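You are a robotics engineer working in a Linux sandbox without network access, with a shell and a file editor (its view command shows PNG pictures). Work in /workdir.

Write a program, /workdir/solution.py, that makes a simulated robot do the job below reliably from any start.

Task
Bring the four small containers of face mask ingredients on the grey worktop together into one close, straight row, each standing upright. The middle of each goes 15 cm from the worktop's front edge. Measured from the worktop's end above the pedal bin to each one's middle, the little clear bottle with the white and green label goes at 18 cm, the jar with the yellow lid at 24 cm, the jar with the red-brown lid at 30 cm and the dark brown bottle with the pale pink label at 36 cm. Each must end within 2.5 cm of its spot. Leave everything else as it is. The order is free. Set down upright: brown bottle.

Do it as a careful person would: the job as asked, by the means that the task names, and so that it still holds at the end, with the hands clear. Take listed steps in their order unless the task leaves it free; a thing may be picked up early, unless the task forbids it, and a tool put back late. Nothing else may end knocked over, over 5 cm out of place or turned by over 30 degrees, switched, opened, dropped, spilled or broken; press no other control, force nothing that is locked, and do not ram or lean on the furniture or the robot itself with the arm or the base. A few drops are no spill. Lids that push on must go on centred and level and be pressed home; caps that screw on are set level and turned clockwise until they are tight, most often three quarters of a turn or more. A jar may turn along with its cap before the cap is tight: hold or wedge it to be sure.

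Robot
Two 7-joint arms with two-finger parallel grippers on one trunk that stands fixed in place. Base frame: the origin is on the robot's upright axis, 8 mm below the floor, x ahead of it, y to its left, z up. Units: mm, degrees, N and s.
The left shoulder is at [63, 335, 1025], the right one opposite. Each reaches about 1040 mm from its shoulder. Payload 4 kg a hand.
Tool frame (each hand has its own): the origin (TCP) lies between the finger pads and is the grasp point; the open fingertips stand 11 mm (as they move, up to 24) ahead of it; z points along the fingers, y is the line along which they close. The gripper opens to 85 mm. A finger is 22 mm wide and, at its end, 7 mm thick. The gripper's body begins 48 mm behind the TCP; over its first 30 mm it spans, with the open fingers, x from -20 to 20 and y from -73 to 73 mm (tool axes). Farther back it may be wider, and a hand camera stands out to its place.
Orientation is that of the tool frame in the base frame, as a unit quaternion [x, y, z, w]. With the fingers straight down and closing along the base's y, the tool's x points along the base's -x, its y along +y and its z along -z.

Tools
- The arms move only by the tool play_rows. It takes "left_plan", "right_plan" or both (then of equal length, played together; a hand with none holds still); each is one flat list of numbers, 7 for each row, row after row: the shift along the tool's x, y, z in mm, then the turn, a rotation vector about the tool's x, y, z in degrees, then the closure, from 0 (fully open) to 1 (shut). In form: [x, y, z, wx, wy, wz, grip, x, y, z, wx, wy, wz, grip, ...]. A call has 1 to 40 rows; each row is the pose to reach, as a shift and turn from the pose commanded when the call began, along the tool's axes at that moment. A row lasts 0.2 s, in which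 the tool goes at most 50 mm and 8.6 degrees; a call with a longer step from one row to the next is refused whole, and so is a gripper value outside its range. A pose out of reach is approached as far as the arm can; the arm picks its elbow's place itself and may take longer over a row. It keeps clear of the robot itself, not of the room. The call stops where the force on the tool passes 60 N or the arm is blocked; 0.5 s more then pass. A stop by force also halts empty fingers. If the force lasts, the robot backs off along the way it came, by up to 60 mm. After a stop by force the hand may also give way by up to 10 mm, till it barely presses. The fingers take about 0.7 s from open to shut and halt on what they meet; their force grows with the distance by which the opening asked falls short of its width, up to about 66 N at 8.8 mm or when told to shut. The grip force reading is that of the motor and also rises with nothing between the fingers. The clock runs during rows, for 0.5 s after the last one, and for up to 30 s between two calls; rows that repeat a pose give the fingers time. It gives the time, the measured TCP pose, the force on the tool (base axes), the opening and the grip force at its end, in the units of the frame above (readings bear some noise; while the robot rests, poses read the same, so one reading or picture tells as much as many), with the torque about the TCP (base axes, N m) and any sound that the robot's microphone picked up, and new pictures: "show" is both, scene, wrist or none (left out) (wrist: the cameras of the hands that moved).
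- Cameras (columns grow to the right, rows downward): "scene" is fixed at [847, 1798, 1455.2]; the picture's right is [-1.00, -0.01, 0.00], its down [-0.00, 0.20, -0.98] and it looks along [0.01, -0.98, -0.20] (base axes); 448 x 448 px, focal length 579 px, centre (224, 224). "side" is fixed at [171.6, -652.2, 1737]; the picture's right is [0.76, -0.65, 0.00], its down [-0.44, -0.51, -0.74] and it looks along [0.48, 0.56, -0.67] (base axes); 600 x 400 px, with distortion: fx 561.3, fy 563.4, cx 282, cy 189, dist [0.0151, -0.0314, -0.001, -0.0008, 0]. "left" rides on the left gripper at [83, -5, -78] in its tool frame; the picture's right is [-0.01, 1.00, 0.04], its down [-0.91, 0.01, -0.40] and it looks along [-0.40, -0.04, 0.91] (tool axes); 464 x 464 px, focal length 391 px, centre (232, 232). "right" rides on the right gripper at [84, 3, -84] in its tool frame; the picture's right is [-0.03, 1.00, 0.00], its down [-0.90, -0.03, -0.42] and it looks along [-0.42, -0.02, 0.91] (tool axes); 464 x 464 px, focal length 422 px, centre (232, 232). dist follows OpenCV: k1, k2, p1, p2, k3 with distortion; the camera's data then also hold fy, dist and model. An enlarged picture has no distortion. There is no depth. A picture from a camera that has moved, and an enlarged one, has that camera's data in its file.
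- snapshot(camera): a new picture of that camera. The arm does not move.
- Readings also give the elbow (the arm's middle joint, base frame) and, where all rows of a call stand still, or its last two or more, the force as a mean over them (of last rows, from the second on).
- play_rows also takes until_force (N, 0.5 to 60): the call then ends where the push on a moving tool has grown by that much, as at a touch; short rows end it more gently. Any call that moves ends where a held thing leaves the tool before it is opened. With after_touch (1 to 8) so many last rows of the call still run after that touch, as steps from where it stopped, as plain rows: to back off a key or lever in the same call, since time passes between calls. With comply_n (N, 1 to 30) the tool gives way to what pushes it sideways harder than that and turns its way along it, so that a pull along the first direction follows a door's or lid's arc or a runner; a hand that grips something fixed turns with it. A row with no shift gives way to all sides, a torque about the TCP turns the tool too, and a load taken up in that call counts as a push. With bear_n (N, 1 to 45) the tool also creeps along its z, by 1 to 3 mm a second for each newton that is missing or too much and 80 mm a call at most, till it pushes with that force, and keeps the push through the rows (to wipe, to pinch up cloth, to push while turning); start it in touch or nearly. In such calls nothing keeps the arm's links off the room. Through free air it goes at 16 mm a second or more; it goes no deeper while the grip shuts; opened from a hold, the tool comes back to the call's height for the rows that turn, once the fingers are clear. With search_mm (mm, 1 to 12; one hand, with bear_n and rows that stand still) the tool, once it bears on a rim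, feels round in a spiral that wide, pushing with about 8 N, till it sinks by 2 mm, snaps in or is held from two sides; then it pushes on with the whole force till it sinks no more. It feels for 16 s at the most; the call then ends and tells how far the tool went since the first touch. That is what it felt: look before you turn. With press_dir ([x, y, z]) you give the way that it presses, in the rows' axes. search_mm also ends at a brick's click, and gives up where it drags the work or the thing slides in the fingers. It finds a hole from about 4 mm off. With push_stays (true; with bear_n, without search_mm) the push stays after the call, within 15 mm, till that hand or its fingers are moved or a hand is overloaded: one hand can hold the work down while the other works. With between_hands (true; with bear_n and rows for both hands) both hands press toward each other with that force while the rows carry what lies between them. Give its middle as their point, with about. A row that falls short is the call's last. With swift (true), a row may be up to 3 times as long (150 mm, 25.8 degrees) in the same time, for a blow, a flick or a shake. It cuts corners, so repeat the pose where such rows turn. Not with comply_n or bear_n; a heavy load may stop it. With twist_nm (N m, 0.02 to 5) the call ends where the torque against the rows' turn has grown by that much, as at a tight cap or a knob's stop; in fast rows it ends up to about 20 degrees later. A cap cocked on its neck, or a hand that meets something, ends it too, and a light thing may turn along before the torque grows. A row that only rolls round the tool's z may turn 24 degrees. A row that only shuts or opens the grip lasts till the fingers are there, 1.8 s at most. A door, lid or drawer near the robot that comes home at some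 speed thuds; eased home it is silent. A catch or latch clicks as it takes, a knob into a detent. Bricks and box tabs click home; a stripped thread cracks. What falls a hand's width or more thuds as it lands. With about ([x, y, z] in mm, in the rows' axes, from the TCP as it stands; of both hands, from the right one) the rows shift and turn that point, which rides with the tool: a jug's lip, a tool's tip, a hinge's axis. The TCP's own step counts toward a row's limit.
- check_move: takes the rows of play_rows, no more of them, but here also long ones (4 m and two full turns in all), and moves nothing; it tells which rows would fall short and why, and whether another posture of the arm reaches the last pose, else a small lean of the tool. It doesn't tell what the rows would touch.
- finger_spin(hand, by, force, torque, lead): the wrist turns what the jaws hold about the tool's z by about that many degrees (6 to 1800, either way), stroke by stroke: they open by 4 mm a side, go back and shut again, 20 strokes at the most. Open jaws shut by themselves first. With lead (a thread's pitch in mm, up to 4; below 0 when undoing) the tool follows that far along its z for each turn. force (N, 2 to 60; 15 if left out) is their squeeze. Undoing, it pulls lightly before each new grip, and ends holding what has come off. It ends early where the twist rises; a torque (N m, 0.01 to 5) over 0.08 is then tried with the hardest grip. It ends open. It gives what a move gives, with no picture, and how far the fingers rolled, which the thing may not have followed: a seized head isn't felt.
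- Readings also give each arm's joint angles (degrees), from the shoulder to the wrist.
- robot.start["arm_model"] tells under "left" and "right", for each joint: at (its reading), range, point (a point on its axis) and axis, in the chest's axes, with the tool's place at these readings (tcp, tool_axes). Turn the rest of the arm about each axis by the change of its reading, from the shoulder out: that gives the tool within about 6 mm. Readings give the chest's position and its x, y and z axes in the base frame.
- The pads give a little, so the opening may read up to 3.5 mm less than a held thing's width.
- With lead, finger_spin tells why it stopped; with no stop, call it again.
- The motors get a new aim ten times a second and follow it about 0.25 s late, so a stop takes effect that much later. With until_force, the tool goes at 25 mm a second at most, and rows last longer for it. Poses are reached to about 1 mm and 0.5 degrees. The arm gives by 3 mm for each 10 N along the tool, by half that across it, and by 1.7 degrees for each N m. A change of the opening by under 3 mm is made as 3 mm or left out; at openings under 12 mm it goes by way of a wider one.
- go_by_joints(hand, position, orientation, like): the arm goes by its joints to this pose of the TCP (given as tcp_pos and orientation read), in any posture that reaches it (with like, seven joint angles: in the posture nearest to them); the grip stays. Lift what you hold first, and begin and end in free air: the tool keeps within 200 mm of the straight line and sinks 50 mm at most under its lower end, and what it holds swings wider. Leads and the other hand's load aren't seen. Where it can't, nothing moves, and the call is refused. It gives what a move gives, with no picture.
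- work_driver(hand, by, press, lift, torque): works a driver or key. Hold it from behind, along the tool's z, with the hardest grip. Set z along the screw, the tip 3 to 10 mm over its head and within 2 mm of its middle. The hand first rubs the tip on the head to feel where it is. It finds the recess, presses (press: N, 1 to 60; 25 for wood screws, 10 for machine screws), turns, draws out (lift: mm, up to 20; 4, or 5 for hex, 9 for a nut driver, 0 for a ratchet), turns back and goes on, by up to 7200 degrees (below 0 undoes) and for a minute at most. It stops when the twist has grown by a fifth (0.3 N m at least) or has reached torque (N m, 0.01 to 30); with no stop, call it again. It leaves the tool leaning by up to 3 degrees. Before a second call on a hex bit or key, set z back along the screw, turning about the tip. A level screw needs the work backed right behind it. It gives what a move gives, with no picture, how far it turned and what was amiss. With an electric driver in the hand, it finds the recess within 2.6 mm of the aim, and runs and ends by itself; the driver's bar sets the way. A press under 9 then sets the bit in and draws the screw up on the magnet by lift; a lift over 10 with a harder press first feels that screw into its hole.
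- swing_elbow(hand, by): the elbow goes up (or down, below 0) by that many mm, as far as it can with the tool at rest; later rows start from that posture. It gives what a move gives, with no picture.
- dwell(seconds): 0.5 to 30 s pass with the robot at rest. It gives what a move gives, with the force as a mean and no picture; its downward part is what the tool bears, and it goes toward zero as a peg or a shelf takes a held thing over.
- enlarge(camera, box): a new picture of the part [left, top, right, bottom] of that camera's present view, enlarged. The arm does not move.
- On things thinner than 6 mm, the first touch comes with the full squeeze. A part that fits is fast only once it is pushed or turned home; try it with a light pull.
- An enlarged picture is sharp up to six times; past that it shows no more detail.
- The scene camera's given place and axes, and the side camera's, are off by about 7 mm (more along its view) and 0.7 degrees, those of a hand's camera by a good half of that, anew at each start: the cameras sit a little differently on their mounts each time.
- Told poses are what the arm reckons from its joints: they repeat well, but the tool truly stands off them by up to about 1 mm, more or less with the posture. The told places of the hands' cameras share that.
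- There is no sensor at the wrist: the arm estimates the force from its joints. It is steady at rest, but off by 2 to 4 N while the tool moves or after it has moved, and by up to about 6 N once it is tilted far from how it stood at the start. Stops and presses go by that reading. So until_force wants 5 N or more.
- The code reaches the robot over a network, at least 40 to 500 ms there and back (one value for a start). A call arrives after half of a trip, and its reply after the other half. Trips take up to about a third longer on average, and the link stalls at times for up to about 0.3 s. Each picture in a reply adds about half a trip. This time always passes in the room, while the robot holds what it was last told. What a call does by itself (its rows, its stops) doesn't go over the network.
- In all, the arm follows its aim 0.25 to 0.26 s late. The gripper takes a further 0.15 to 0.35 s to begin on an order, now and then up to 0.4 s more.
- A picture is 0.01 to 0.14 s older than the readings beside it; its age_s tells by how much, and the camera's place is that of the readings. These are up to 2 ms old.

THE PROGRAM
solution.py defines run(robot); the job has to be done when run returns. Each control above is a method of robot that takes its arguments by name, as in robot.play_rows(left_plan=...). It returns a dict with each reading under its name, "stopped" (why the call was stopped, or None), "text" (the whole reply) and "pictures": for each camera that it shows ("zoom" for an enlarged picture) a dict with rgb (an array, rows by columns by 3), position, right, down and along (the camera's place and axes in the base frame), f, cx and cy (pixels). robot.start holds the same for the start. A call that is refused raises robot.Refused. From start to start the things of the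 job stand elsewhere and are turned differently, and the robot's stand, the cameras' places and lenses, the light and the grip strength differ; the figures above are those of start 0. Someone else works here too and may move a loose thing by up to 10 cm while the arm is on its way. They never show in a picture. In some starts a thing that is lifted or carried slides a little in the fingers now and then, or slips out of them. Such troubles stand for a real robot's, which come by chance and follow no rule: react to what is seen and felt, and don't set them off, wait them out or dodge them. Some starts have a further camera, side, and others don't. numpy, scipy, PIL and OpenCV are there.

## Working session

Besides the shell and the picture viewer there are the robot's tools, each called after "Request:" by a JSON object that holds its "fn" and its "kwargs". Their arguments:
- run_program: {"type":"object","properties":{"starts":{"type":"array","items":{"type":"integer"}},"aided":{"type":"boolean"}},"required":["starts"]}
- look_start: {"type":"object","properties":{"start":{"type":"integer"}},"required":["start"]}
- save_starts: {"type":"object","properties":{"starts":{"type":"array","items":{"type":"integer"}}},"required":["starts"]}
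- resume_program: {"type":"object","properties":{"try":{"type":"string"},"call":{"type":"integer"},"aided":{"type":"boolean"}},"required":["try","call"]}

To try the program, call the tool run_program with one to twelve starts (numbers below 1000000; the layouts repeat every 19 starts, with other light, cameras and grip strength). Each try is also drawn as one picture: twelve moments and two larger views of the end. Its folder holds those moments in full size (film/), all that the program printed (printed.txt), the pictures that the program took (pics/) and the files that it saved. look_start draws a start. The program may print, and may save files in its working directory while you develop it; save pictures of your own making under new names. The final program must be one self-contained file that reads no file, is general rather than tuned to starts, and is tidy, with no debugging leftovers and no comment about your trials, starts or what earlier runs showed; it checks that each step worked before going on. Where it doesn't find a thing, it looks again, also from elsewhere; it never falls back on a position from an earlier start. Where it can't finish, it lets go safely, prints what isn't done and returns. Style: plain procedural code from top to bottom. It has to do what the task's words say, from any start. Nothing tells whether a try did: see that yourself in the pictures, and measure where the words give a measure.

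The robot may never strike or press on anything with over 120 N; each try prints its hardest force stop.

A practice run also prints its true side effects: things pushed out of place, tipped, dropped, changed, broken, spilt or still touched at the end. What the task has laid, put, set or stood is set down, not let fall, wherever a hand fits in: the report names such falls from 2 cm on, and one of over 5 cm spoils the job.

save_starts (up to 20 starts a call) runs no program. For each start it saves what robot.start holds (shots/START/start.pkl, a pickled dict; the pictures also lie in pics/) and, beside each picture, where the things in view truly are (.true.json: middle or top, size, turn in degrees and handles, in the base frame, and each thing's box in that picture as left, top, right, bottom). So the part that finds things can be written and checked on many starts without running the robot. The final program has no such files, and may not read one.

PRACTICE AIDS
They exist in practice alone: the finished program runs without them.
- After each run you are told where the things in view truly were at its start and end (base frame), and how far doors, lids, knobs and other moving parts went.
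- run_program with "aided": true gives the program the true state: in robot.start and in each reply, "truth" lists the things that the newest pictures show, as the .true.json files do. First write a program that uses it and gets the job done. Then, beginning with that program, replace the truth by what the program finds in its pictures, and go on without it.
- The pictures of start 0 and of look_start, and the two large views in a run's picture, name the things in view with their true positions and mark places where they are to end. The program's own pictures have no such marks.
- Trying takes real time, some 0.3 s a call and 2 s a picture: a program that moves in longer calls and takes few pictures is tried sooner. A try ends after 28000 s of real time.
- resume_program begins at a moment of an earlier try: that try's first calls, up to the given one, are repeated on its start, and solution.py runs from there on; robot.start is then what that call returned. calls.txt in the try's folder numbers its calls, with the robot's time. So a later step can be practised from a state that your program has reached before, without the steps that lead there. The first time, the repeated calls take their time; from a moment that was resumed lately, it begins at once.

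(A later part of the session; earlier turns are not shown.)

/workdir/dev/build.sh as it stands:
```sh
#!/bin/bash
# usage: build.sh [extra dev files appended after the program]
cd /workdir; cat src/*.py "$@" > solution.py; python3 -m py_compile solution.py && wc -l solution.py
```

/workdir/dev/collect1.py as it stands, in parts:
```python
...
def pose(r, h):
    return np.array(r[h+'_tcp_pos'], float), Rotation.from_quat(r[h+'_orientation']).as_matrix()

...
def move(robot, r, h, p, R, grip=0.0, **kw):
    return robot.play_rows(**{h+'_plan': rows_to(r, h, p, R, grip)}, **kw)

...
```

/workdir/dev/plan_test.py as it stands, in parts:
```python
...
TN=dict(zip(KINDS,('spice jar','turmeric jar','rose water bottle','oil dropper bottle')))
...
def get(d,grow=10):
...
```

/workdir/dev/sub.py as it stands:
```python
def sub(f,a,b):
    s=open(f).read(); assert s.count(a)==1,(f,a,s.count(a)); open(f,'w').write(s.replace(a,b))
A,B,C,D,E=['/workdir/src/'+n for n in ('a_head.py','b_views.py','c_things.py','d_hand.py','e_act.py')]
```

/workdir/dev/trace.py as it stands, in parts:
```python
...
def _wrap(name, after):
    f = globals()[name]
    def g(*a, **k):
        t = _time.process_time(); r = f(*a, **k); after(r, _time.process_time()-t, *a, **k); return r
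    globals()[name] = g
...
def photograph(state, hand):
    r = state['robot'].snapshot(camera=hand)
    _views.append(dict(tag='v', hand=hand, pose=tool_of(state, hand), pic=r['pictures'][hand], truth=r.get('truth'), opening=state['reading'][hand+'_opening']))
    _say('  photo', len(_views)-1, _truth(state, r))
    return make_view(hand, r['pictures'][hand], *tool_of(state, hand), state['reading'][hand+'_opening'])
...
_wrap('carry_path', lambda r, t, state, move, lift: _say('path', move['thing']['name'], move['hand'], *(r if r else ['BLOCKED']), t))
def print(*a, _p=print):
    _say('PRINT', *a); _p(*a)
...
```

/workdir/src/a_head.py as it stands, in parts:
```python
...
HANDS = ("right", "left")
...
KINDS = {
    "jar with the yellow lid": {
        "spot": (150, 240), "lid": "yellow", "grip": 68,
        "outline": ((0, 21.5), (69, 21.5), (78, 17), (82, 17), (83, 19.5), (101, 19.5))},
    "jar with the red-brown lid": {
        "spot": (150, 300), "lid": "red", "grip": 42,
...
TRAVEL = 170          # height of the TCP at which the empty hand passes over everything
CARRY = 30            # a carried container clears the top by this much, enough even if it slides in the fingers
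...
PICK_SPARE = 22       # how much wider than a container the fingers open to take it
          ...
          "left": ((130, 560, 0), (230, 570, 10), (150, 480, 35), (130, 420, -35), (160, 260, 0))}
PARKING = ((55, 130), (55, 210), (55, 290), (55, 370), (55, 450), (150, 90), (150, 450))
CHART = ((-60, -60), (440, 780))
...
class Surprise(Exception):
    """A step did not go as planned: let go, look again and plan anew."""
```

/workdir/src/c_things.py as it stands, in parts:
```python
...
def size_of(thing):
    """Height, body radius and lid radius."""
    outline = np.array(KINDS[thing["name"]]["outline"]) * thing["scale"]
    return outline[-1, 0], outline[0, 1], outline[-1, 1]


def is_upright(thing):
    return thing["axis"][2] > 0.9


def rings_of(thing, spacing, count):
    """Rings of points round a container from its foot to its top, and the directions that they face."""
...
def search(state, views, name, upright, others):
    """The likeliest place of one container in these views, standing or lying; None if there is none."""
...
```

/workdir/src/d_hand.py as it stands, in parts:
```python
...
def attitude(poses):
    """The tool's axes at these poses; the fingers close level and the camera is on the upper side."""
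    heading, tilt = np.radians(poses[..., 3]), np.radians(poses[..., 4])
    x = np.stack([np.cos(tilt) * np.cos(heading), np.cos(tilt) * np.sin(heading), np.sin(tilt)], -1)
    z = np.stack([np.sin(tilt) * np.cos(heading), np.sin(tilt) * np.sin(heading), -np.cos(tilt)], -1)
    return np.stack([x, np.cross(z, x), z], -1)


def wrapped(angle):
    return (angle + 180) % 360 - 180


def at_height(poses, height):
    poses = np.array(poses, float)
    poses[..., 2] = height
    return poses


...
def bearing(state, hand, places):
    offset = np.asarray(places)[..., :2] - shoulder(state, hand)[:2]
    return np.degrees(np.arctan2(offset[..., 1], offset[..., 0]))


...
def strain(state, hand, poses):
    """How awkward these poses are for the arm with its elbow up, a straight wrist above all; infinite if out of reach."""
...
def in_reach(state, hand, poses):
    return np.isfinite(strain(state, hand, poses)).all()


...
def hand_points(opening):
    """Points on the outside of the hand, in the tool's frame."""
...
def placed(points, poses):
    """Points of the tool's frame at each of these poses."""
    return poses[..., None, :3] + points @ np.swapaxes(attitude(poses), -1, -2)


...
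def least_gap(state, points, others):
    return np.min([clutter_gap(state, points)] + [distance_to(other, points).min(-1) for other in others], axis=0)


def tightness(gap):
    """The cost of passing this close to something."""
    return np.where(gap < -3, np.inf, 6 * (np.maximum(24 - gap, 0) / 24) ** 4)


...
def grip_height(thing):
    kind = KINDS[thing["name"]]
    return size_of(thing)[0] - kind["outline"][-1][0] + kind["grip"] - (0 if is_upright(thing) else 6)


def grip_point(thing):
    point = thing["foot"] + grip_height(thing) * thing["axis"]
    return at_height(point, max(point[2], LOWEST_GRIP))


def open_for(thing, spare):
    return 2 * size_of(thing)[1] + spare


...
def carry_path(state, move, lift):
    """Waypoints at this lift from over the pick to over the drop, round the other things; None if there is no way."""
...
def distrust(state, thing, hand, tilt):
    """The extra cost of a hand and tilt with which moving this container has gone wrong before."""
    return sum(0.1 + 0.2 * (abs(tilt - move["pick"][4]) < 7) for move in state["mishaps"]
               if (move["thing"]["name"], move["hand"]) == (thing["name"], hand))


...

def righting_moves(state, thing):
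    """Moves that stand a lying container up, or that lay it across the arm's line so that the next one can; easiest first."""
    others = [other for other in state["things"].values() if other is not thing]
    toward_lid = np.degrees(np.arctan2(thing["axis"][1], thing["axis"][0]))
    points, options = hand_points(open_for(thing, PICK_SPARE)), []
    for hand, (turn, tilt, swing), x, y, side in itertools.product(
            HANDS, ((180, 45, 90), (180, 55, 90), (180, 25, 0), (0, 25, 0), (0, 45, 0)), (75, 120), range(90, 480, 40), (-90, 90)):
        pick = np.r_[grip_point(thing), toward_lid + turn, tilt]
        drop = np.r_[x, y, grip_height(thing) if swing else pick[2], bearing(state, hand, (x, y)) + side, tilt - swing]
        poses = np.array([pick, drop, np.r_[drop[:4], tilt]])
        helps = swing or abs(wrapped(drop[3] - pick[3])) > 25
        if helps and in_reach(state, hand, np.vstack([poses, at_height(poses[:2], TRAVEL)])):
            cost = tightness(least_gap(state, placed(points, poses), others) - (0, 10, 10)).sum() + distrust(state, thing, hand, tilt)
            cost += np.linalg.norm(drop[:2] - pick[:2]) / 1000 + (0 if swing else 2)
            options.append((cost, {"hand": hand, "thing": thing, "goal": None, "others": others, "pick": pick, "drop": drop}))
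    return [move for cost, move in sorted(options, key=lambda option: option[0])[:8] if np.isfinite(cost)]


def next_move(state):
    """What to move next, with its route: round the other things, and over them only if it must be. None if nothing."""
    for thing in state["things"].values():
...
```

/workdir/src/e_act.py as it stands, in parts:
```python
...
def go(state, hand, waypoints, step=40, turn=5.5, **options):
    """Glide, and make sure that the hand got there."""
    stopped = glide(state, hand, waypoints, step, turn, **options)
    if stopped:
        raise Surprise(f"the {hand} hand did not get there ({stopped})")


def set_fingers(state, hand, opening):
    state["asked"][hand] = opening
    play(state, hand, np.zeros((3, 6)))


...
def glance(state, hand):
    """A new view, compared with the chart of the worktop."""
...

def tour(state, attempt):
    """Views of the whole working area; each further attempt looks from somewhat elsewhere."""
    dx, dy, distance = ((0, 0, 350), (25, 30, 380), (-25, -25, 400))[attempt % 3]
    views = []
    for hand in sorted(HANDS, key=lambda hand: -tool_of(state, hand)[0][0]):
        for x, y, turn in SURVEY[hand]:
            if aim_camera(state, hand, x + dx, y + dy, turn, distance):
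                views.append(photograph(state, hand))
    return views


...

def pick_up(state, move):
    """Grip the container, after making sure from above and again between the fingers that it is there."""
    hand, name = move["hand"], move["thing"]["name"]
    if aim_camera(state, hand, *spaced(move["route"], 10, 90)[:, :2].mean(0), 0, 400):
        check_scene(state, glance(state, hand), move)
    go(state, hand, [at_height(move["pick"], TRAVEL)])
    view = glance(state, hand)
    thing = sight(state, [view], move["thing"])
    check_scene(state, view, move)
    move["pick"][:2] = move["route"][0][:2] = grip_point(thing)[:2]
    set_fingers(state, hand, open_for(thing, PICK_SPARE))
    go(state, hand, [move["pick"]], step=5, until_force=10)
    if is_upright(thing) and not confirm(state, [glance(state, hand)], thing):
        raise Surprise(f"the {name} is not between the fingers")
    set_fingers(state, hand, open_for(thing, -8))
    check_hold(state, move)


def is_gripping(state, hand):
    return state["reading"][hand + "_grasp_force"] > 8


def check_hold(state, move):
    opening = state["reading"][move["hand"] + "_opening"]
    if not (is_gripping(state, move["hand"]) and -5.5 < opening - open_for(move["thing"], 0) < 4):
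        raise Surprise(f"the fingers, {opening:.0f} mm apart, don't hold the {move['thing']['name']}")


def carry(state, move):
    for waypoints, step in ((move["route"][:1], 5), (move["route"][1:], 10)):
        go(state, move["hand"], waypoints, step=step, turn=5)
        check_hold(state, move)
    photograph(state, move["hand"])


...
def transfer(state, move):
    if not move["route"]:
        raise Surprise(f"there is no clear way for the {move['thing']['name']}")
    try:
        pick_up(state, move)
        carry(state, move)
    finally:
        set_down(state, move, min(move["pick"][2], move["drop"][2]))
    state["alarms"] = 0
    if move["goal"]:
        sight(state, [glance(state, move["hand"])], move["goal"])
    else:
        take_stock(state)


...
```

View /workdir/runs/013_start15/film.png

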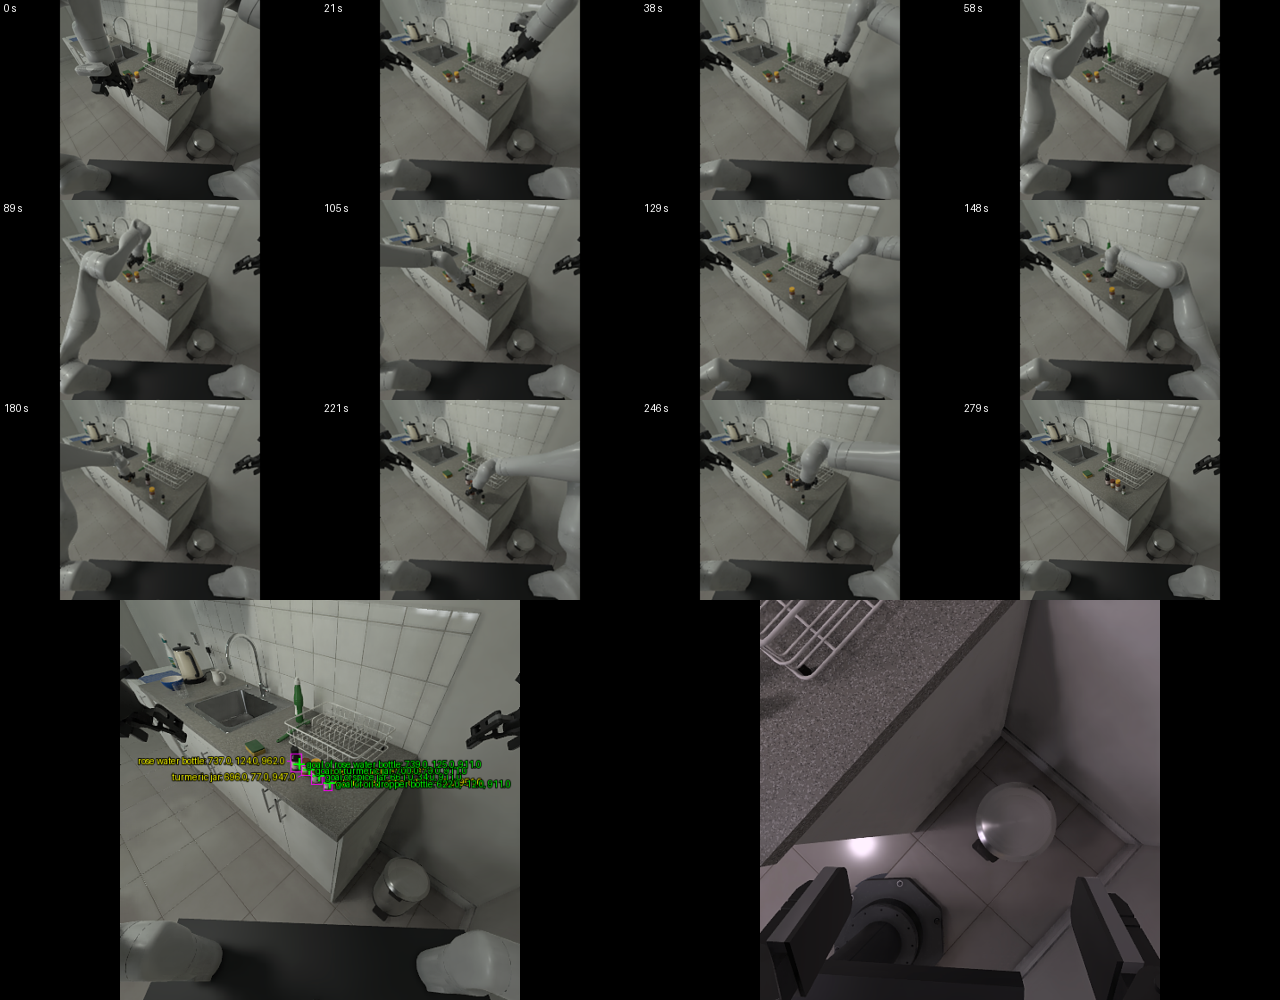

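```bash
cd /workdir && python3 - <<'EOF'
exec(open('/workdir/dev/sub.py').read())
sub(E,'''def tour(state, attempt):''','''def look_down(state, hand, pose):
    """A view of what is at this pose, from the travel height; a hand that leans far draws back for it."""
    back = 3 * max(pose[4] - 45, 0) * attitude(np.r_[pose[:4], 0])[:, 0]
    go(state, hand, [at_height(pose - np.r_[back, 0, 0], TRAVEL)])
    return glance(state, hand)


def tour(state, attempt):''')
sub(E,'''    go(state, hand, [at_height(move["pick"], TRAVEL)])
    view = glance(state, hand)
''','''    view = look_down(state, hand, move["pick"])
''')
sub(E,'''    go(state, hand, [move["pick"]], step=5, until_force=10)
''','''    go(state, hand, [at_height(move["pick"], TRAVEL), move["pick"]], step=5, until_force=10)
''')
sub(E,'''    set_fingers(state, hand, open_for(thing, -8))
    check_hold(state, move)


def is_gripping(state, hand):
    return state["reading"][hand + "_grasp_force"] > 8


def check_hold(state, move):
    opening = state["reading"][move["hand"] + "_opening"]
    if not (is_gripping(state, move["hand"]) and -5.5 < opening - open_for(move["thing"], 0) < 4):
        raise Surprise(f"the fingers, {opening:.0f} mm apart, don't hold the {move['thing']['name']}")


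def carry(state, move):
    for waypoints, step in ((move["route"][:1], 5), (move["route"][1:], 10)):
        go(state, move["hand"], waypoints, step=step, turn=5)
        check_hold(state, move)
    photograph(state, move["hand"])
''','''    set_fingers(state, hand, open_for(thing, -8))
    opening = state["reading"][hand + "_opening"]
    if not (is_gripping(state, hand) and -5.5 < opening - open_for(thing, 0) < 4):
        raise Surprise(f"the fingers, {opening:.0f} mm apart, don't hold the {name}")


def carry(state, move):
    """Lift the container and take it along its route; fingers that close further have lost its body."""
    hand = move["hand"]
    width = state["reading"][hand + "_opening"]
    for waypoints, step in ((move["route"][:1], 5), (move["route"][1:], 10)):
        go(state, hand, waypoints, step=step, turn=5)
        if not is_gripping(state, hand) or state["reading"][hand + "_opening"] < width - 2.5:
            raise Surprise(f"the {move['thing']['name']} has slid in the fingers")
''')
sub(E,'''def pick_up(state, move):''','''def is_gripping(state, hand):
    return state["reading"][hand + "_grasp_force"] > 8


def pick_up(state, move):''')
sub(E,'''[glance(state, move["hand"])], move["goal"])''','''[look_down(state, move["hand"], move["drop"])], move["goal"])''')
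sub('dev/trace.py',"def print(*a","_wrap('carry', lambda r, t, state, move: photograph(state, move['hand']))\ndef print(*a")
EOF
grep -h "open [0-4][0-9]\.[0-9]* " runs/0{07,08,09,10,11,12,13}*/trace.txt | sed -E 's/.*open ([0-9.]+) ([0-9.]+).*/\1 \2/' | awk '{k=int($2/4)*4; c[k]++; if($2>1&&$2<26) print $0} END{for(k in c) print "bin",k,c[k]}' | sort | uniq -c | sort -k2,2 -k3,3n | column -c 160; grep -h -B2 -A3 "left the tool" runs/0*/trace.txt | grep -v photo | cut -c1-230
```

```text
  t 158.7 l 3  [222.9 120.4  64.9 -22.4  45.1] open 42.3 76.2 F [0.3 0.4 1.2] J [ 38.  56.  -5.  47.  32.  38. -39.] 
  t 161.7 l 11  [222.1 120.4 105.  -22.4  45.1] open 42.3 77.1 F [ 1.4 -1.1 -2.8] J [ 38.  54.  -7.  43.  30.  43. -36.] 
  t 164. l 34  [224.9 208.  105.3 -23.1  45.4] open 35.7 0.4 F [ 2.  -0.7  0.3] J [ 30.  45.  -9.  62.  32.  32. -35.] stopped in row 9 (left hand): the held thing left the tool; the commanded pose is now the measured one
  t 167.6 l 24 {'until_force': 6} [225.3 208.4  90.2 -23.   45.8] open 36. 2. F [ 3.4 -2.6  1.2] J [ 30.  45.  -7.  64.  32.  29. -37.] stopped in row 14 (left hand): the force on the tool changed by as much as was asked; the comm
  t 169.6 l 3  [225.3 208.4  90.3 -23.   45.3] open 56.8 0. F [ 2.  -2.   0.5] J [ 30.  46.  -8.  64.  32.  30. -36.] 
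  t 171.8 l 7  [224.7 208.  170.2 -23.1  45.3] open 56.8 0.1 F [ 1.4 -1.1 -1. ] J [ 29.  43. -12.  54.  29.  42. -29.] 
PRINT Looking again: the left hand did not get there (stopped in row 9 (left hand): the held thing left the tool; the commanded pose is now the measured one).
  t 175.1 l 12  [106.4 564.8 241.9 -10.   22.2] open 84.7 0. F [ 2.8 -0.9 -0.6] J [ -5.  19. -16.  68.   7.  71.  -4.] 
  t 177.8 l 7  [128.5 472.6 243.2  18.   21.8] open 84.7 0. F [ 2.2 -1.3  0.1] J [ 17.  30. -10.  51.  20.  84. -46.] 
--
confirm True clear bottle [-1.5 -5.   0. ] 0.42 [1.   0.   0.45 0.63]
  t 262.7 r 3  [127.5  74.5  48.1  67.4  35. ] open 31.2 27.5 F [0.4 1.  1.3] J [ -8.  26. -32. 108.  31.  16. -18.] 
  t 265. r 8  [126.7  73.6  77.7  67.4  35.1] open 25.5 0.1 F [ 0.2  0.5 -0.3] J [-12.  24. -37. 106.  28.  21. -15.] stopped in row 8 (right hand): the held thing left the tool; the commanded pose is now the measured one
  t 266.8 r 3  [126.7  73.6  77.8  67.4  35.1] open 48.5 0.1 F [ 0.2  0.5 -0.3] J [-12.  24. -37. 106.  28.  21. -15.] 
  t 269.2 r 8  [126.7  73.9 170.   67.4  35.1] open 48.5 0.1 F [ 0.4  0.9 -0.5] J [-20.  19. -46.  95.  18.  37.  -6.] 
PRINT Looking again: the right hand did not get there (stopped in row 8 (right hand): the held thing left the tool; the commanded pose is now the measured one).
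  t 271.5 r 7  [ 92.6  46.5 243.5  98.2  22. ] open 85.2 0. F [-0.1  0.2 -0.6] J [-24.  28. -61.  70.  14.  76.  26.] 
  t 275.2 r 12  [151.4  88.1 242.6  32.8  21.8] open 85.2 0. F [ 0.7 -0.2  0.6] J [  6.  28. -32.  59.  29.  80. -42.] bash: column: command not found
grep: runs/009*/trace.txt: No such file or directory
grep: runs/011*/trace.txt: No such file or directory
```

```bash
cd /workdir && python3 - <<'EOF'
import glob,re
for f in sorted(glob.glob('runs/01*/trace.txt')):
    out=[];cur=[]
    for l in open(f):
        m=re.search(r'open ([\d.]+) ([\d.]+)',l)
        if not m: continue
        o,g=map(float,m.groups())
        if g>1.5: cur.append('%.1f/%d'%(o,g))
        elif cur: out.append(cur[0]+'>'+cur[-1]); cur=[]
    print(f[5:-10],' '.join(out))
EOF
cat > dev/misplace.py <<'EOF'

# practice only: make the program believe in wrong places, as it would if something had been moved after its survey
_next_move = next_move
_rng = np.random.default_rng(1); _todo = [90, 12, 40, 20]
def next_move(state):
    move = _next_move(state)
    if move and _todo and move['goal'] and _S.get('last') != move['thing']['name']:
        a = _rng.uniform(0, 6.28); d = _todo.pop(0); t = state['things'][move['thing']['name']]; _S['last'] = t['name']
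        for a in a + np.arange(12) * 0.52:
            foot = t['foot'] + d * np.array([np.cos(a), np.sin(a), 0])
            if foot[:2].min() > 30 and least_gap(state, foot[None], move['others']) > 45: break
        print('pretending', t['name'], t['foot'], foot); t['foot'] = foot
        move = _next_move(state)
    return move
EOF
bash dev/build.sh dev/trace.py dev/misplace.py
```

```text
010_start13 42.4/20>42.4/20 41.6/20>41.6/20 42.4/21>42.4/20 31.6/20>31.6/20
010_start14 42.0/70>42.0/71 42.0/72>42.0/72 41.2/80>41.2/80 42.3/88>42.3/88 31.1/89>31.1/90
010_start17 31.6/56>31.6/55
010_start2 42.3/48>42.3/48 41.6/48>41.6/48 42.0/48>42.0/48 42.0/48>42.0/48 42.0/48>42.0/48 42.7/48>42.7/48 42.3/48>42.3/48 41.6/36>41.6/36 41.3/37>41.3/37 41.3/36>41.3/37 41.3/36>41.3/37 41.3/36>41.3/37 41.3/36>41.3/37 41.3/36>41.3/36 41.3/36>41.3/36 41.3/36>41.3/36 41.3/36>41.3/37 41.3/37>41.3/36 41.6/37>41.6/36 41.3/36>41.3/37
010_start5 42.8/23>42.8/23 41.2/23>41.2/23 42.0/20>42.0/21 30.9/23>30.9/23
012_start15 42.2/24>42.2/24 41.4/25>41.4/24 42.2/24>42.2/24 40.3/24>40.3/24 42.2/24>42.2/24 31.5/24>31.5/24
012_start16 42.5/32>42.5/33 30.9/32>30.9/32 42.8/32>42.5/31 40.5/25>40.5/25 42.2/28>41.5/23
012_start17 31.3/49>31.3/49 32.1/56>32.1/55 42.9/55>42.4/53 41.6/44>41.6/44 42.1/44>41.6/33 42.4/56>42.4/56 30.8/44>30.8/45
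012_start18 41.7/55>41.7/54 41.1/61>41.1/62 42.0/56>42.0/55 31.6/69>31.6/70
012_start2 31.1/47>31.1/48 30.8/47>30.8/48 31.5/49>31.5/48 30.8/47>30.8/48 30.8/48>30.8/47 30.8/48>30.8/47 30.8/48>30.8/48 30.8/48>30.8/48 41.6/48>41.6/48 41.6/36>41.6/37 42.3/48>42.3/47
013_start15 42.2/24>42.2/24 42.6/24>42.6/24 41.0/25>41.0/24 42.2/24>42.2/24 31.5/24>31.5/24
013_start3425 42.9/42>42.9/43 41.3/42>41.3/42 41.9/42>38.4/22 31.7/42>31.7/43
013_start5021 42.8/43>42.8/43 41.1/43>41.1/44 42.2/39>42.2/39 30.9/43>30.9/43
013_start8008 42.2/50>42.2/50 42.9/66>42.9/65 41.4/73>41.4/73 42.2/51>42.2/50 31.4/67>31.4/67
1279 solution.py
```

Request:
{"fn": "run_program", "kwargs": {"starts": [1003,2021], "aided": true}}

```text
start 1003: the program ran to its end; ended at 511 s after 223 calls; force stops 0; side effects: none; picture: runs/014_start1003/film.png
truly, at the start (base frame, mm): oil dropper bottle middle [518.0, -11.0, 951.0], turned -41.0 degrees; right sink unit worktop top [893.0, 62.0, 911.0], turned -131.0 degrees; spice jar middle [761.0, 219.0, 961.0], turned -67.0 degrees; turmeric jar middle [770.0, 300.0, 947.0], turned -41.0 degrees; rose water bottle middle [624.0, -147.0, 962.0], turned -39.0 degrees; lid middle [518.0, -11.0, 985.0], turned -41.0 degrees; lid middle [624.0, -147.0, 1007.0], turned -39.0 degrees; lid middle [761.0, 219.0, 1005.0], turned -67.0 degrees; lid middle [770.0, 300.0, 980.0], turned -41.0 degrees
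truly, at the end (base frame, mm): oil dropper bottle middle [619.0, -12.0, 951.0], turned -32.0 degrees; right sink unit worktop top [893.0, 62.0, 911.0], turned -131.0 degrees; spice jar middle [657.0, 32.0, 961.0], turned -88.0 degrees; turmeric jar middle [697.0, 80.0, 947.0], turned -10.0 degrees; rose water bottle middle [737.0, 124.0, 962.0], turned -24.0 degrees
truly, parts that move: left sink unit cupboard door turns from 0 (shut) to 94 (open) degrees: 0 at the start, 0 to 0 on the way, 0 at the end
pretending jar with the yellow lid [107. 449.   0.] [ 32.34815012 398.72971743   0.        ]
pretending brown bottle [240.5  82.5   0. ] [229.1704969   86.45504228   0.        ]
Looking again: the jar with the yellow lid is no longer where it was.
pretending jar with the yellow lid [107. 449.   0.] [131.69728119 480.46496944   0.        ]
Looking again: the jar with the yellow lid is no longer where it was.
pretending brown bottle [241.  82.   0.] [222.19382163  88.80644218   0.        ]
Looking again: the brown bottle is not where it should be.
Done: the jar with the yellow lid stands 1 mm from its spot.
Done: the jar with the red-brown lid stands 2 mm from its spot.
Done: the brown bottle stands 1 mm from its spot.
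Done: the clear bottle stands 1 mm from its spot.

start 2021: the program ran to its end; ended at 522 s after 254 calls; force stops 0; side effects: none; picture: runs/014_start2021/film.png
truly, at the start (base frame, mm): oil dropper bottle middle [528.0, -174.0, 949.0], turned -45.0 degrees; right sink unit worktop top [920.0, -81.0, 909.0], turned -135.0 degrees; spice jar middle [752.0, -34.0, 959.0], turned -73.0 degrees; turmeric jar middle [806.0, 114.0, 946.0], turned -45.0 degrees; rose water bottle middle [582.0, -229.0, 961.0], turned -39.0 degrees; lid middle [528.0, -174.0, 984.0], turned -45.0 degrees; lid middle [582.0, -229.0, 1006.0], turned -39.0 degrees; lid middle [752.0, -34.0, 1004.0], turned -73.0 degrees
truly, at the end (base frame, mm): oil dropper bottle middle [641.0, -132.0, 949.0], turned 15.0 degrees; right sink unit worktop top [920.0, -81.0, 909.0], turned -135.0 degrees; spice jar middle [683.0, -90.0, 959.0], turned -15.0 degrees; turmeric jar middle [728.0, -48.0, 946.0], turned -30.0 degrees; rose water bottle middle [770.0, -6.0, 961.0], turned 29.0 degrees; lid middle [641.0, -132.0, 984.0], turned 15.0 degrees; lid middle [683.0, -90.0, 1004.0], turned -15.0 degrees
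pretending jar with the yellow lid [157.5 328.5   0. ] [ 67.73738794 321.96750607   0.        ]
Looking again: the jar with the yellow lid is no longer where it was.
pretending jar with the red-brown lid [ 90.5 470.5   0. ] [101.91225528 466.79049472   0.        ]
Looking again: the jar with the red-brown lid is not where it should be.
pretending brown bottle [177.5  70.5   0. ] [202.19728119 101.96496944   0.        ]
Looking again: the brown bottle is no longer where it was.
pretending jar with the yellow lid [ 54.5 210.5   0. ] [ 73.44875215 204.10118823   0.        ]
Looking again: the jar with the yellow lid is no longer where it was.
Done: the jar with the yellow lid stands 1 mm from its spot.
Done: the jar with the red-brown lid stands 2 mm from its spot.
Done: the brown bottle stands 2 mm from its spot.
Done: the clear bottle stands 1 mm from its spot.
```

```bash
cd /workdir && bash dev/build.sh dev/trace.py dev/topple.py
```

```text
1285 solution.py
```

Request:
{"fn": "run_program", "kwargs": {"starts": [2,4,11,13], "aided": true}}

```text
start 2: the program ran to its end; ended at 1087 s after 526 calls; force stops 0; side effects: essential oil tipped; picture: runs/015_start2/film.png
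truly, at the start (base frame, mm): oil dropper bottle middle [515.0, -163.0, 942.0], turned -45.0 degrees; right sink unit worktop top [895.0, -56.0, 902.0], turned -135.0 degrees; spice jar middle [852.0, 53.0, 952.0], turned -51.0 degrees; turmeric jar middle [791.0, 126.0, 938.0], turned -45.0 degrees; rose water bottle middle [546.0, -228.0, 953.0], turned 90.0 degrees; lid middle [515.0, -163.0, 976.0], turned -45.0 degrees; lid middle [546.0, -228.0, 998.0], turned 90.0 degrees
truly, at the end (base frame, mm): oil dropper bottle middle [557.0, -64.0, 917.0], turned 29.0 degrees; right sink unit worktop top [895.0, -56.0, 902.0], turned -135.0 degrees; spice jar middle [660.0, -69.0, 952.0], turned -6.0 degrees; turmeric jar middle [702.0, -25.0, 938.0], turned -44.0 degrees; rose water bottle middle [745.0, 17.0, 953.0], turned 97.0 degrees
truly, parts that move: right sink unit cupboard door turns from 0 (shut) to 94 (open) degrees: 0 at the start, 0 to 0 on the way, 0 at the end
laying clear bottle right [ 84. 139.] 90
Looking again: the clear bottle does not stand on its spot.
Looking again: the clear bottle does not stand on its spot.
Looking again: the clear bottle does not stand on its spot.
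Done: the jar with the yellow lid stands 1 mm from its spot.
Done: the jar with the red-brown lid stands 0 mm from its spot.
Done: the brown bottle stands 1 mm from its spot.
Not done: the clear bottle lies on its side.

start 4: the program ran to its end; ended at 321 s after 116 calls; force stops 0; side effects: none; picture: runs/015_start4/film.png
truly, at the start (base frame, mm): oil dropper bottle middle [684.0, -185.0, 940.0], turned -5.0 degrees; right sink unit worktop top [899.0, 141.0, 900.0], turned -95.0 degrees; spice jar middle [808.0, 121.0, 950.0], turned 88.0 degrees; turmeric jar middle [712.0, 214.0, 937.0], turned -5.0 degrees; rose water bottle middle [801.0, -155.0, 952.0], turned -64.0 degrees; lid middle [712.0, 214.0, 969.0], turned -5.0 degrees
truly, at the end (base frame, mm): oil dropper bottle middle [719.0, -77.0, 940.0], turned 3.0 degrees; right sink unit worktop top [899.0, 141.0, 900.0], turned -95.0 degrees; spice jar middle [724.0, -18.0, 950.0], turned 29.0 degrees; turmeric jar middle [730.0, 41.0, 937.0], turned -50.0 degrees; rose water bottle middle [736.0, 104.0, 952.0], turned -134.0 degrees
Done: the jar with the yellow lid stands 1 mm from its spot.
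Done: the jar with the red-brown lid stands 1 mm from its spot.
Done: the brown bottle stands 3 mm from its spot.
Done: the clear bottle stands 1 mm from its spot.

start 11: the program ran to its end; ended at 506 s after 219 calls; force stops 0; side effects: none; picture: runs/015_start11/film.png
truly, at the start (base frame, mm): oil dropper bottle middle [522.0, -29.0, 953.0], turned -40.0 degrees; right sink unit worktop top [906.0, 60.0, 913.0], turned -130.0 degrees; spice jar middle [759.0, 79.0, 963.0], turned 50.0 degrees; turmeric jar middle [770.0, 285.0, 949.0], turned -40.0 degrees; rose water bottle middle [563.0, -123.0, 964.0], turned 9.0 degrees; lid middle [563.0, -123.0, 1009.0], turned 9.0 degrees; lid middle [522.0, -29.0, 987.0], turned -40.0 degrees; lid middle [759.0, 79.0, 1007.0], turned 50.0 degrees; lid middle [770.0, 285.0, 982.0], turned -40.0 degrees
truly, at the end (base frame, mm): oil dropper bottle middle [632.0, -20.0, 953.0], turned -145.0 degrees; right sink unit worktop top [906.0, 60.0, 913.0], turned -130.0 degrees; spice jar middle [670.0, 28.0, 963.0], turned 65.0 degrees; turmeric jar middle [710.0, 73.0, 949.0], turned -61.0 degrees; rose water bottle middle [748.0, 120.0, 964.0], turned 9.0 degrees
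truly, parts that move: right sink unit cupboard door turns from 0 (shut) to 94 (open) degrees: 0 at the start, 0 to 0 on the way, 0 at the end
laying clear bottle right [124. 122.] 90
Done: the jar with the yellow lid stands 1 mm from its spot.
Done: the jar with the red-brown lid stands 1 mm from its spot.
Done: the brown bottle stands 1 mm from its spot.
Done: the clear bottle stands 1 mm from its spot.

start 13: the program ran to its end; ended at 254 s after 112 calls; force stops 0; side effects: none; picture: runs/015_start13/film.png
truly, at the start (base frame, mm): oil dropper bottle middle [636.0, -178.0, 942.0], turned 6.0 degrees; right sink unit worktop top [839.0, 167.0, 902.0], turned -84.0 degrees; spice jar middle [669.0, 196.0, 952.0], turned -25.0 degrees; turmeric jar middle [585.0, 219.0, 938.0], turned 6.0 degrees; rose water bottle middle [718.0, -174.0, 953.0], turned -29.0 degrees; lid middle [585.0, 219.0, 971.0], turned 6.0 degrees; lid middle [669.0, 196.0, 996.0], turned -25.0 degrees; yellow sponge middle [643.0, 319.0, 918.0]; lid middle [636.0, -178.0, 976.0], turned 6.0 degrees
truly, at the end (base frame, mm): oil dropper bottle middle [706.0, -83.0, 942.0], turned 50.0 degrees; right sink unit worktop top [839.0, 167.0, 902.0], turned -84.0 degrees; spice jar middle [698.0, -24.0, 952.0], turned -39.0 degrees; turmeric jar middle [693.0, 34.0, 938.0], turned -77.0 degrees; rose water bottle middle [687.0, 94.0, 953.0], turned -74.0 degrees; yellow sponge middle [643.0, 319.0, 918.0]
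Done: the jar with the yellow lid stands 1 mm from its spot.
Done: the jar with the red-brown lid stands 1 mm from its spot.
Done: the brown bottle stands 1 mm from its spot.
Done: the clear bottle stands 0 mm from its spot.
```

```bash
cd /workdir && grep -n "found clear\|MOVE\|BLOCKED" runs/015_start2/trace.txt runs/015_start11/trace.txt | cut -d: -f2- | cut -c1-170; awk '/MOVE clear/{c++} c==2' runs/015_start2/trace.txt | head -24 | cut -c1-200
```

```text
47:found clear bottle [116.5  70.    0. ] [0. 0. 1.] scale 1. 1. [0.9  0.   0.61 0.95] 2.62
99:found clear bottle [136.8 162.5  15.7] [-0.95  0.33  0.  ] scale 1. 1. [0.98 0.08 0.61 0.93] 4.4
101:MOVE clear bottle right [101.8 174.5  28.  161.   25. ] [120.  170.   28.  -20.3  25. ] 0.09
148:found clear bottle [ 84.7 177.5  15.7] [ 0.95 -0.33  0.  ] scale 1. 0.94 [1.   0.   0.58 0.93] 4.4
150:MOVE clear bottle right [119.7 165.5  28.  161.   25. ] [120.  170.   28.  -20.3  25. ] 0.09
197:found clear bottle [156.3 152.7  15.7] [-0.93  0.36  0.  ] scale 1. 1. [1.   0.   0.61 0.96] 4.6
199:MOVE clear bottle right [121.8 165.9  28.  159.   25. ] [120.  170.   28.  -20.3  25. ] 0.09
246:found clear bottle [ 91.7 197.5  15.7] [ 0.95 -0.33  0.  ] scale 1. 0.98 [0.97 0.   0.59 0.93] 4.5
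248:MOVE clear bottle right [126.7 185.5  28.  -19.   25. ] [ 75. 170.  28. 164.  25.] 0.09
295:found clear bottle [112.6 162.6  15.7] [-0.97  0.26  0.  ] scale 1. 0.95 [0.99 0.   0.58 0.92] 4.4
297:MOVE clear bottle right [ 76.9 172.2  28.  345.   25. ] [ 75. 170.  28. 164.  25.] 0.09
344:found clear bottle [ 40.9 178.9  15.7] [ 0.97 -0.26  0.  ] scale 1. 0.97 [1.   0.06 0.62 0.87] 3.4
346:MOVE clear bottle right [ 76.6 169.3  28.  165.   25. ] [ 75. 170.  28. -16.  25.] 0.06
393:found clear bottle [111.6 160.6  15.7] [-0.97  0.26  0.  ] scale 1. 0.77 [0.99 0.16 0.57 0.9 ] 4.
395:MOVE clear bottle right [ 75.9 170.2  28.  345.   25. ] [ 75. 170.  28. 164.  25.] 0.07
442:found clear bottle [ 39.9 179.9  15.7] [ 0.97 -0.26  0.  ] scale 1. 1. [1.   0.   0.62 0.91] 3.4
446:MOVE jar with the red-brown lid left [105.  470.5  42.   30.   35. ] [150. 300.  42.  30.  35.] 4.2
468:MOVE brown bottle right [185.   47.5  65.   82.5  30. ] [150. 360.  65.  90.  30.] 4.2
491:MOVE jar with the yellow lid left [200.  462.5  68.   30.   40. ] [150. 240.  68.  75.  40.] 5.3
513:MOVE none 4.6
554:found clear bottle [ 39.9 179.9  15.7] [ 0.97 -0.26  0.  ] scale 1. 1. [1.   0.   0.62 0.9 ] 3.8
555:MOVE none 4.5
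595:found clear bottle [ 39.9 179.9  15.7] [ 0.97 -0.26  0.  ] scale 1. 1. [1.   0.   0.62 0.9 ] 3.9
596:MOVE none 4.7
636:found clear bottle [ 39.9 179.9  15.7] [ 0.97 -0.26  0.  ] scale 1. 1. [1.   0.   0.62 0.9 ] 3.6
48:found clear bottle [ 72.  101.5   0. ] [0. 0. 1.] scale 1. 0.92 [0.95 0.   0.57 0.97] 2.59
100:found clear bottle [164.8 105.7  15.7] [-0.93  0.36  0.  ] scale 1. 0.92 [0.97 0.   0.57 0.95] 4.4
102:MOVE clear bottle left [130.3 118.9  28.  339.   45. ] [ 75.  210.   37.  101.7 -45. ] 0.43
149:found clear bottle [ 80. 181.   0.] [0. 0. 1.] scale 1. 0.92 [0.87 0.   0.57 0.96] 3.1
152:path jar with the red-brown lid left BLOCKED 0.42
160:MOVE clear bottle left [ 80.  181.   43.   -7.5  30. ] [150.  180.   43.    7.5  30. ] 6.1
185:MOVE jar with the yellow lid left [185.5 336.5  68.   22.5  30. ] [ 55.  210.   68.   22.5  30. ] 5.2
209:MOVE jar with the red-brown lid left [ 62.5 501.   42.   37.5  30. ] [150. 300.  42.  15.  30.] 5.8
232:MOVE brown bottle right [163.   55.5  65.   90.   40. ] [150. 360.  65.  90.  40.] 5.5
255:MOVE jar with the yellow lid right [ 55.5 209.5  68.   75.   30. ] [150. 240.  68.  90.  30.] 5.
275:MOVE none 0.07
MOVE clear bottle right [119.7 165.5  28.  161.   25. ] [120.  170.   28.  -20.3  25. ] 0.09
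  t 267.7 l 14  [-323.5  384.   348.7   45.3   27.7] open 85. 0.1 F [ 0.1 -0.2 -0.7] J [ 14. -11.  18.  85.   1.  78.   4.] 
  t 271. r 10  [113.6 148.1 292.4  69.3  22.1] open 85. 0.1 F [ 1.3  1.7 -2.1] J [18. 18. -9. 62.  4. 78. -2.] 
  photo 51 oil[119, 166, 17]/90 spi[200, 462, 51]/0 tur[105, 470, 37]/0 ros[184, 47, 52]/0 dis[410, 265, 63]/0
  t 275.8 r 19  [119.  165.5 170.3 161.4  25.2] open 85. 0.1 F [-0.9  0.1 -2. ] J [  0.  44. -30.  46.  -5.  96.  93.] 
  photo 52 oil[119, 166, 17]/90 spi[200, 462, 51]/0 tur[105, 470, 37]/0 ros[184, 47, 52]/0 dis[410, 265, 63]/0
confirm True clear bottle [0. 0. 0.] 0.86 [1.   0.   0.55 0.91]
  t 278.7 r 3  [118.5 166.4 170.5 161.3  25.2] open 53.2 0.1 F [-1.2 -0.2 -1.8] J [  0.  44. -30.  45.  -5.  96.  93.] 
  t 285.5 r 31 {'until_force': 10} [120.7 164.8  28.  160.9  24.8] open 53.2 0.2 F [ 1.2 -1.8 -1.6] J [ -2.  49. -29.  64.  -3.  74.  98.] 
  t 287.3 r 3  [120.9 164.6  27.9 160.9  24.8] open 30.8 48.3 F [ 1.1 -1.8 -1.5] J [ -2.  49. -29.  64.  -3.  74.  98.] 
  t 289.7 r 9  [119.1 165.4  58.2 160.8  25. ] open 30.8 48.3 F [ 0.1 -0.3 -2.2] J [ -3.  47. -30.  63.  -4.  77.  97.] 
  t 294.3 r 20  [120.  167.9  58.1  68.   24.8] open 30.8 48. F [ 1.3  1.8 -3.4] J [28. 25.  6. 97. -4. 34.  3.] 
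  t 298.7 r 19  [119.4 169.8  57.8 -19.9  25.3] open 30.8 48.4 F [0.  0.6 0.3] J [ 57.  48.  44.  65.  -6.  76. -88.] 
  photo 53 oil[121, 169, 46]/92 spi[200, 462, 51]/0 tur[105, 470, 37]/0 ros[184, 47, 52]/0 dis[410, 265, 63]/0
  t 303. r 16 {'until_force': 8} [120.1 169.9  28.1 -19.9  25.1] open 30.8 48. F [-0.4  0.   0.5] J [ 57.  50.  44.  68.  -7.  72. -88.] stopped in row 16 (right hand): the force on the tool changed b
  t 304.6 r 3  [120.2 170.   28.1 -19.9  25.1] open 45.8 0.1 F [-0.2  0.1 -0.2] J [ 57.  50.  44.  68.  -7.  72. -88.] 
  t 307.4 r 11  [119.2 170.1 170.  -20.3  25.2] open 45.8 0. F [ 0.3  0.6 -0.2] J [ 53.  45.  44.  47.  -4.  95. -85.] 
  t 313. r 25  [ 96.   47.9 242.9 104.   22.3] open 84.7 0. F [ 1.3  0.8 -2. ] J [ 31.   7.  24.  85. -21.  75.  55.] 
  photo 54 oil[121, 167, 17]/90 spi[200, 462, 51]/0 tur[105, 470, 37]/0 ros[184, 47, 52]/0 dis[410, 265, 63]/0
  t 315.6 r 9  [ 52.2 -11.9 243.   70.   21.8] open 84.7 0.1 F [ 0.7  1.3 -0.9] J [39. -7. 13. 99.  2. 66. -1.] 
  photo 55 oil[121, 167, 17]/90 spi[200, 462, 51]/0 tur[105, 470, 37]/0 ros[184, 47, 52]/0
  t 318.1 r 8  [264.8   7.3 242.4  73.9  22.1] open 84.7 0. F [ 2.6  1.3 -1.9] J [ 20.  15.  36.  78. -24.  74.  45.] 
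  photo 56 oil[121, 167, 17]/90 spi[200, 462, 51]/0 tur[105, 470, 37]/0 ros[184, 47, 52]/0 dis[410, 265, 63]/0
  t 320.4 r 8  [292.3  54.2 242.5  43.4  22.1] open 84.7 0.1 F [-0.9  2.2 -0.7] J [ 30.  22.  42.  70. -17.  71.   7.] 
```

```bash
cd /workdir && python3 - <<'EOF'
exec(open('/workdir/dev/sub.py').read())
s=open(D).read()
a=s.index('def righting_moves'); b=s.index('def next_move')
s=s[:a]+'''def righting_moves(state, thing):
    """Moves that stand a lying container up, or that turn its lid toward the robot so that the next can; easiest first."""
    others = [other for other in state["things"].values() if other is not thing]
    toward_lid = np.degrees(np.arctan2(thing["axis"][1], thing["axis"][0]))
    points, moves = hand_points(open_for(thing, PICK_SPARE)), []
    for hand, (turn, tilt, swing), x, y, side in itertools.product(
            HANDS, LYING_GRIPS, (75, 120), range(90, 480, 40), (-90, -70, 0, 70, 90)):
        pick = np.r_[grip_point(thing), toward_lid + turn, tilt]
        drop = np.r_[x, y, grip_height(thing) if swing else pick[2], bearing(state, hand, (x, y)) + side, tilt - swing]
        poses = np.array([pick, drop, np.r_[drop[:3], drop[3] + 180 - turn, 45]])
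        helps = swing or np.linalg.norm(drop[:2] - pick[:2]) + abs(wrapped(drop[3] - pick[3])) > 40
        if helps and in_reach(state, hand, np.vstack([poses[:2], at_height(poses[:2], TRAVEL)])):
            cost = tightness(least_gap(state, placed(points, poses), others) - (0, 10, 10)).sum()
            cost += np.linalg.norm(drop[:2] - pick[:2]) / 1000 + distrust(state, thing, hand, tilt)
            cost += 0 if swing else 2 + min(3, *(strain(state, either, poses[2]) for either in HANDS))
            moves.append({"hand": hand, "thing": thing, "goal": None, "others": others, "pick": pick, "drop": drop, "cost": cost})
    return [move for move in sorted(moves, key=lambda move: move["cost"])[:10] if np.isfinite(move["cost"])]


'''+s[b:]
open(D,'w').write(s)
sub(A,'''PARKING =''','''# Grips on a lying container: the hand's turn from the way to its lid, its tilt, and how far it then swings back.
LYING_GRIPS = ((180, 45, 90), (180, 55, 90), (180, 25, 0), (0, 25, 0), (0, 45, 0))
PARKING =''')
EOF
cat > dev/right_test.py <<'EOF'
exec(open('/workdir/dev/plan_test.py').read().split("if __name__")[0])
d=sys.argv[1]; base=get(d,0); rng=np.random.default_rng(3); res=[]
for ang in range(0,360,45):
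    st=dict(base,things=dict(base['things']),rightings=0)
    name=list(KINDS)[rng.integers(4)]; t=st['things'][name]; h,r,_=size_of(t)
    a=np.radians(ang+rng.uniform(-20,20)); ax=np.array([np.cos(a),np.sin(a),0])
    while True:
        c=np.r_[rng.uniform((50,60),(190,450)),r]; t=dict(t,axis=ax,foot=c-h/2*ax)
        if least_gap(st,rings_of(t,20.,8)[0].reshape(-1,3),[o for o in st['things'].values() if o['name']!=name])>10: break
    log=[]
    for k in range(5):
        st['things'][name]=t; m=None
        for mv in righting_moves(st,t):
            if carry_path(st,mv,CARRY): m=mv; break
        if not m: log.append('NONE'); break
        R=attitude(m['drop'])@attitude(m['pick']).T
        t=dict(t,axis=R@t['axis'],foot=m['drop'][:3]+R@(t['foot']-m['pick'][:3]))
        log.append('%s%s(%.1f)'%(m['hand'][0],'UP' if is_upright(t) else 'lay',m['cost']))
        if is_upright(t): break
    print(d[-8:],TN[name][:4],c[:2].round(),int(np.degrees(a)),*log,flush=True)
EOF
nproc; for s in 015_start2 015_start4 015_start11 015_start13 013_start8008 014_start2021; do timeout 500 python3 dev/right_test.py runs/$s > dev/rt_$s.txt 2>&1 & done; wait; cat dev/rt_*.txt
```

```text
2
tart8008 oil  [ 63. 229.] -10 rlay(2.1) llay(2.1) llay(2.1) rlay(2.1) llay(2.1)
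tart8008 spic [ 72. 346.] 44 llay(3.3) rlay(2.1) llay(2.1) rlay(2.1) llay(2.1)
tart8008 spic [122. 228.] 85 rlay(2.1) llay(2.1) rlay(2.1) llay(2.1) rlay(2.1)
tart8008 spic [ 90. 313.] 138 rlay(7.5) rlay(2.1) llay(2.1) rlay(2.1) llay(2.1)
tart8008 rose [ 92. 182.] 171 rlay(2.1) rlay(2.1) rlay(2.1) rlay(2.1) rlay(2.1)
tart8008 rose [158.  72.] 240 rlay(6.5) rlay(2.1) rlay(2.1) rlay(2.1) rlay(2.1)
tart8008 turm [ 63. 318.] 264 rlay(6.4) llay(2.1) rlay(2.1) llay(2.1) rlay(2.1)
tart8008 rose [151. 145.] 332 llay(2.2) rlay(2.1) rlay(2.1) rlay(2.1) rlay(2.1)
tart2021 oil  [ 63. 229.] -10 rlay(2.1) rUP(0.0)
tart2021 spic [ 72. 346.] 44 llay(2.1) rlay(2.1) rUP(0.1)
tart2021 spic [122. 228.] 85 rlay(2.1) rlay(2.1) llay(2.1) rUP(0.0)
tart2021 spic [ 90. 313.] 138 NONE
tart2021 rose [ 92. 182.] 171 rUP(0.0)
tart2021 rose [132. 244.] 240 rUP(0.1)
tart2021 spic [149. 206.] 251 rlay(2.2) rUP(0.1)
tart2021 oil  [ 79. 306.] 298 NONE
_start11 oil  [162. 287.] -10 NONE
_start11 spic [111. 247.] 28 llay(2.1) llay(2.1) llay(2.1) llay(2.1) llay(2.1)
_start11 turm [ 66. 213.] 99 llay(2.1) llay(2.1) llay(2.1) llay(2.1) llay(2.1)
_start11 spic [110. 289.] 135 lUP(0.1)
_start11 spic [ 90. 313.] 198 lUP(0.1)
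_start11 rose [186. 176.] 232 llay(2.6) lUP(0.2)
_start11 spic [132. 244.] 285 rlay(2.2) lUP(0.1)
_start11 turm [ 54. 336.] 325 llay(2.2) rlay(2.1) llay(2.1) llay(2.1) llay(2.1)
_start13 oil  [162. 287.] -10 llay(2.1) rlay(2.1) rlay(2.1) rlay(2.1) rlay(2.0)
_start13 spic [111. 247.] 28 rlay(2.1) lUP(0.1)
_start13 turm [ 66. 213.] 99 llay(2.1) rlay(2.1) llay(2.1) rlay(2.1) llay(2.1)
_start13 spic [110. 289.] 135 lUP(0.0)
_start13 spic [ 90. 313.] 198 lUP(0.0)
_start13 rose [186. 176.] 232 rlay(2.1) llay(2.1) rlay(2.1) llay(2.1) rlay(2.1)
_start13 spic [132. 244.] 285 llay(2.1) rlay(2.1) lUP(0.1)
_start13 turm [ 54. 336.] 325 llay(2.1) llay(2.1) llay(2.1) llay(2.1) llay(2.1)
5_start2 oil  [162. 287.] -10 llay(2.2) rlay(2.1) llay(2.1) rlay(2.1) llay(2.1)
5_start2 spic [111. 247.] 28 rlay(2.1) llay(2.1) rUP(0.2)
5_start2 turm [ 66. 213.] 99 rlay(2.1) rlay(2.1) rlay(2.1) rlay(2.1) rlay(2.1)
5_start2 spic [110. 289.] 135 llay(2.1) rlay(2.1) rUP(0.2)
5_start2 spic [ 90. 313.] 198 llay(2.1) llay(2.1) rlay(2.1) rUP(0.2)
5_start2 rose [186. 176.] 232 rlay(5.1) rUP(0.2)
5_start2 spic [132. 244.] 285 rUP(0.2)
5_start2 turm [ 54. 336.] 325 llay(2.1) rlay(2.1) llay(2.1) rlay(2.1) llay(2.1)
5_start4 oil  [162. 287.] -10 rlay(2.2) llay(2.1) llay(2.1) llay(2.1) llay(2.1)
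5_start4 spic [111. 247.] 28 rlay(2.1) llay(2.1) rlay(2.1) llay(2.1) rlay(2.1)
5_start4 turm [ 66. 213.] 99 lUP(0.2)
5_start4 spic [110. 289.] 135 llay(2.1) llay(2.1) llay(2.1) llay(2.1) llay(2.1)
5_start4 spic [ 90. 313.] 198 rlay(2.1) llay(2.1) llay(2.1) llay(2.1) llay(2.1)
5_start4 rose [186. 176.] 232 rlay(2.6) llay(2.1) rlay(2.1) llay(2.1) rlay(2.1)
5_start4 spic [132. 244.] 285 llay(2.1) rlay(2.1) llay(2.1) rlay(2.1) llay(2.1)
5_start4 turm [ 54. 336.] 325 llay(2.1) llay(2.1) rlay(2.1) lUP(0.2)
```

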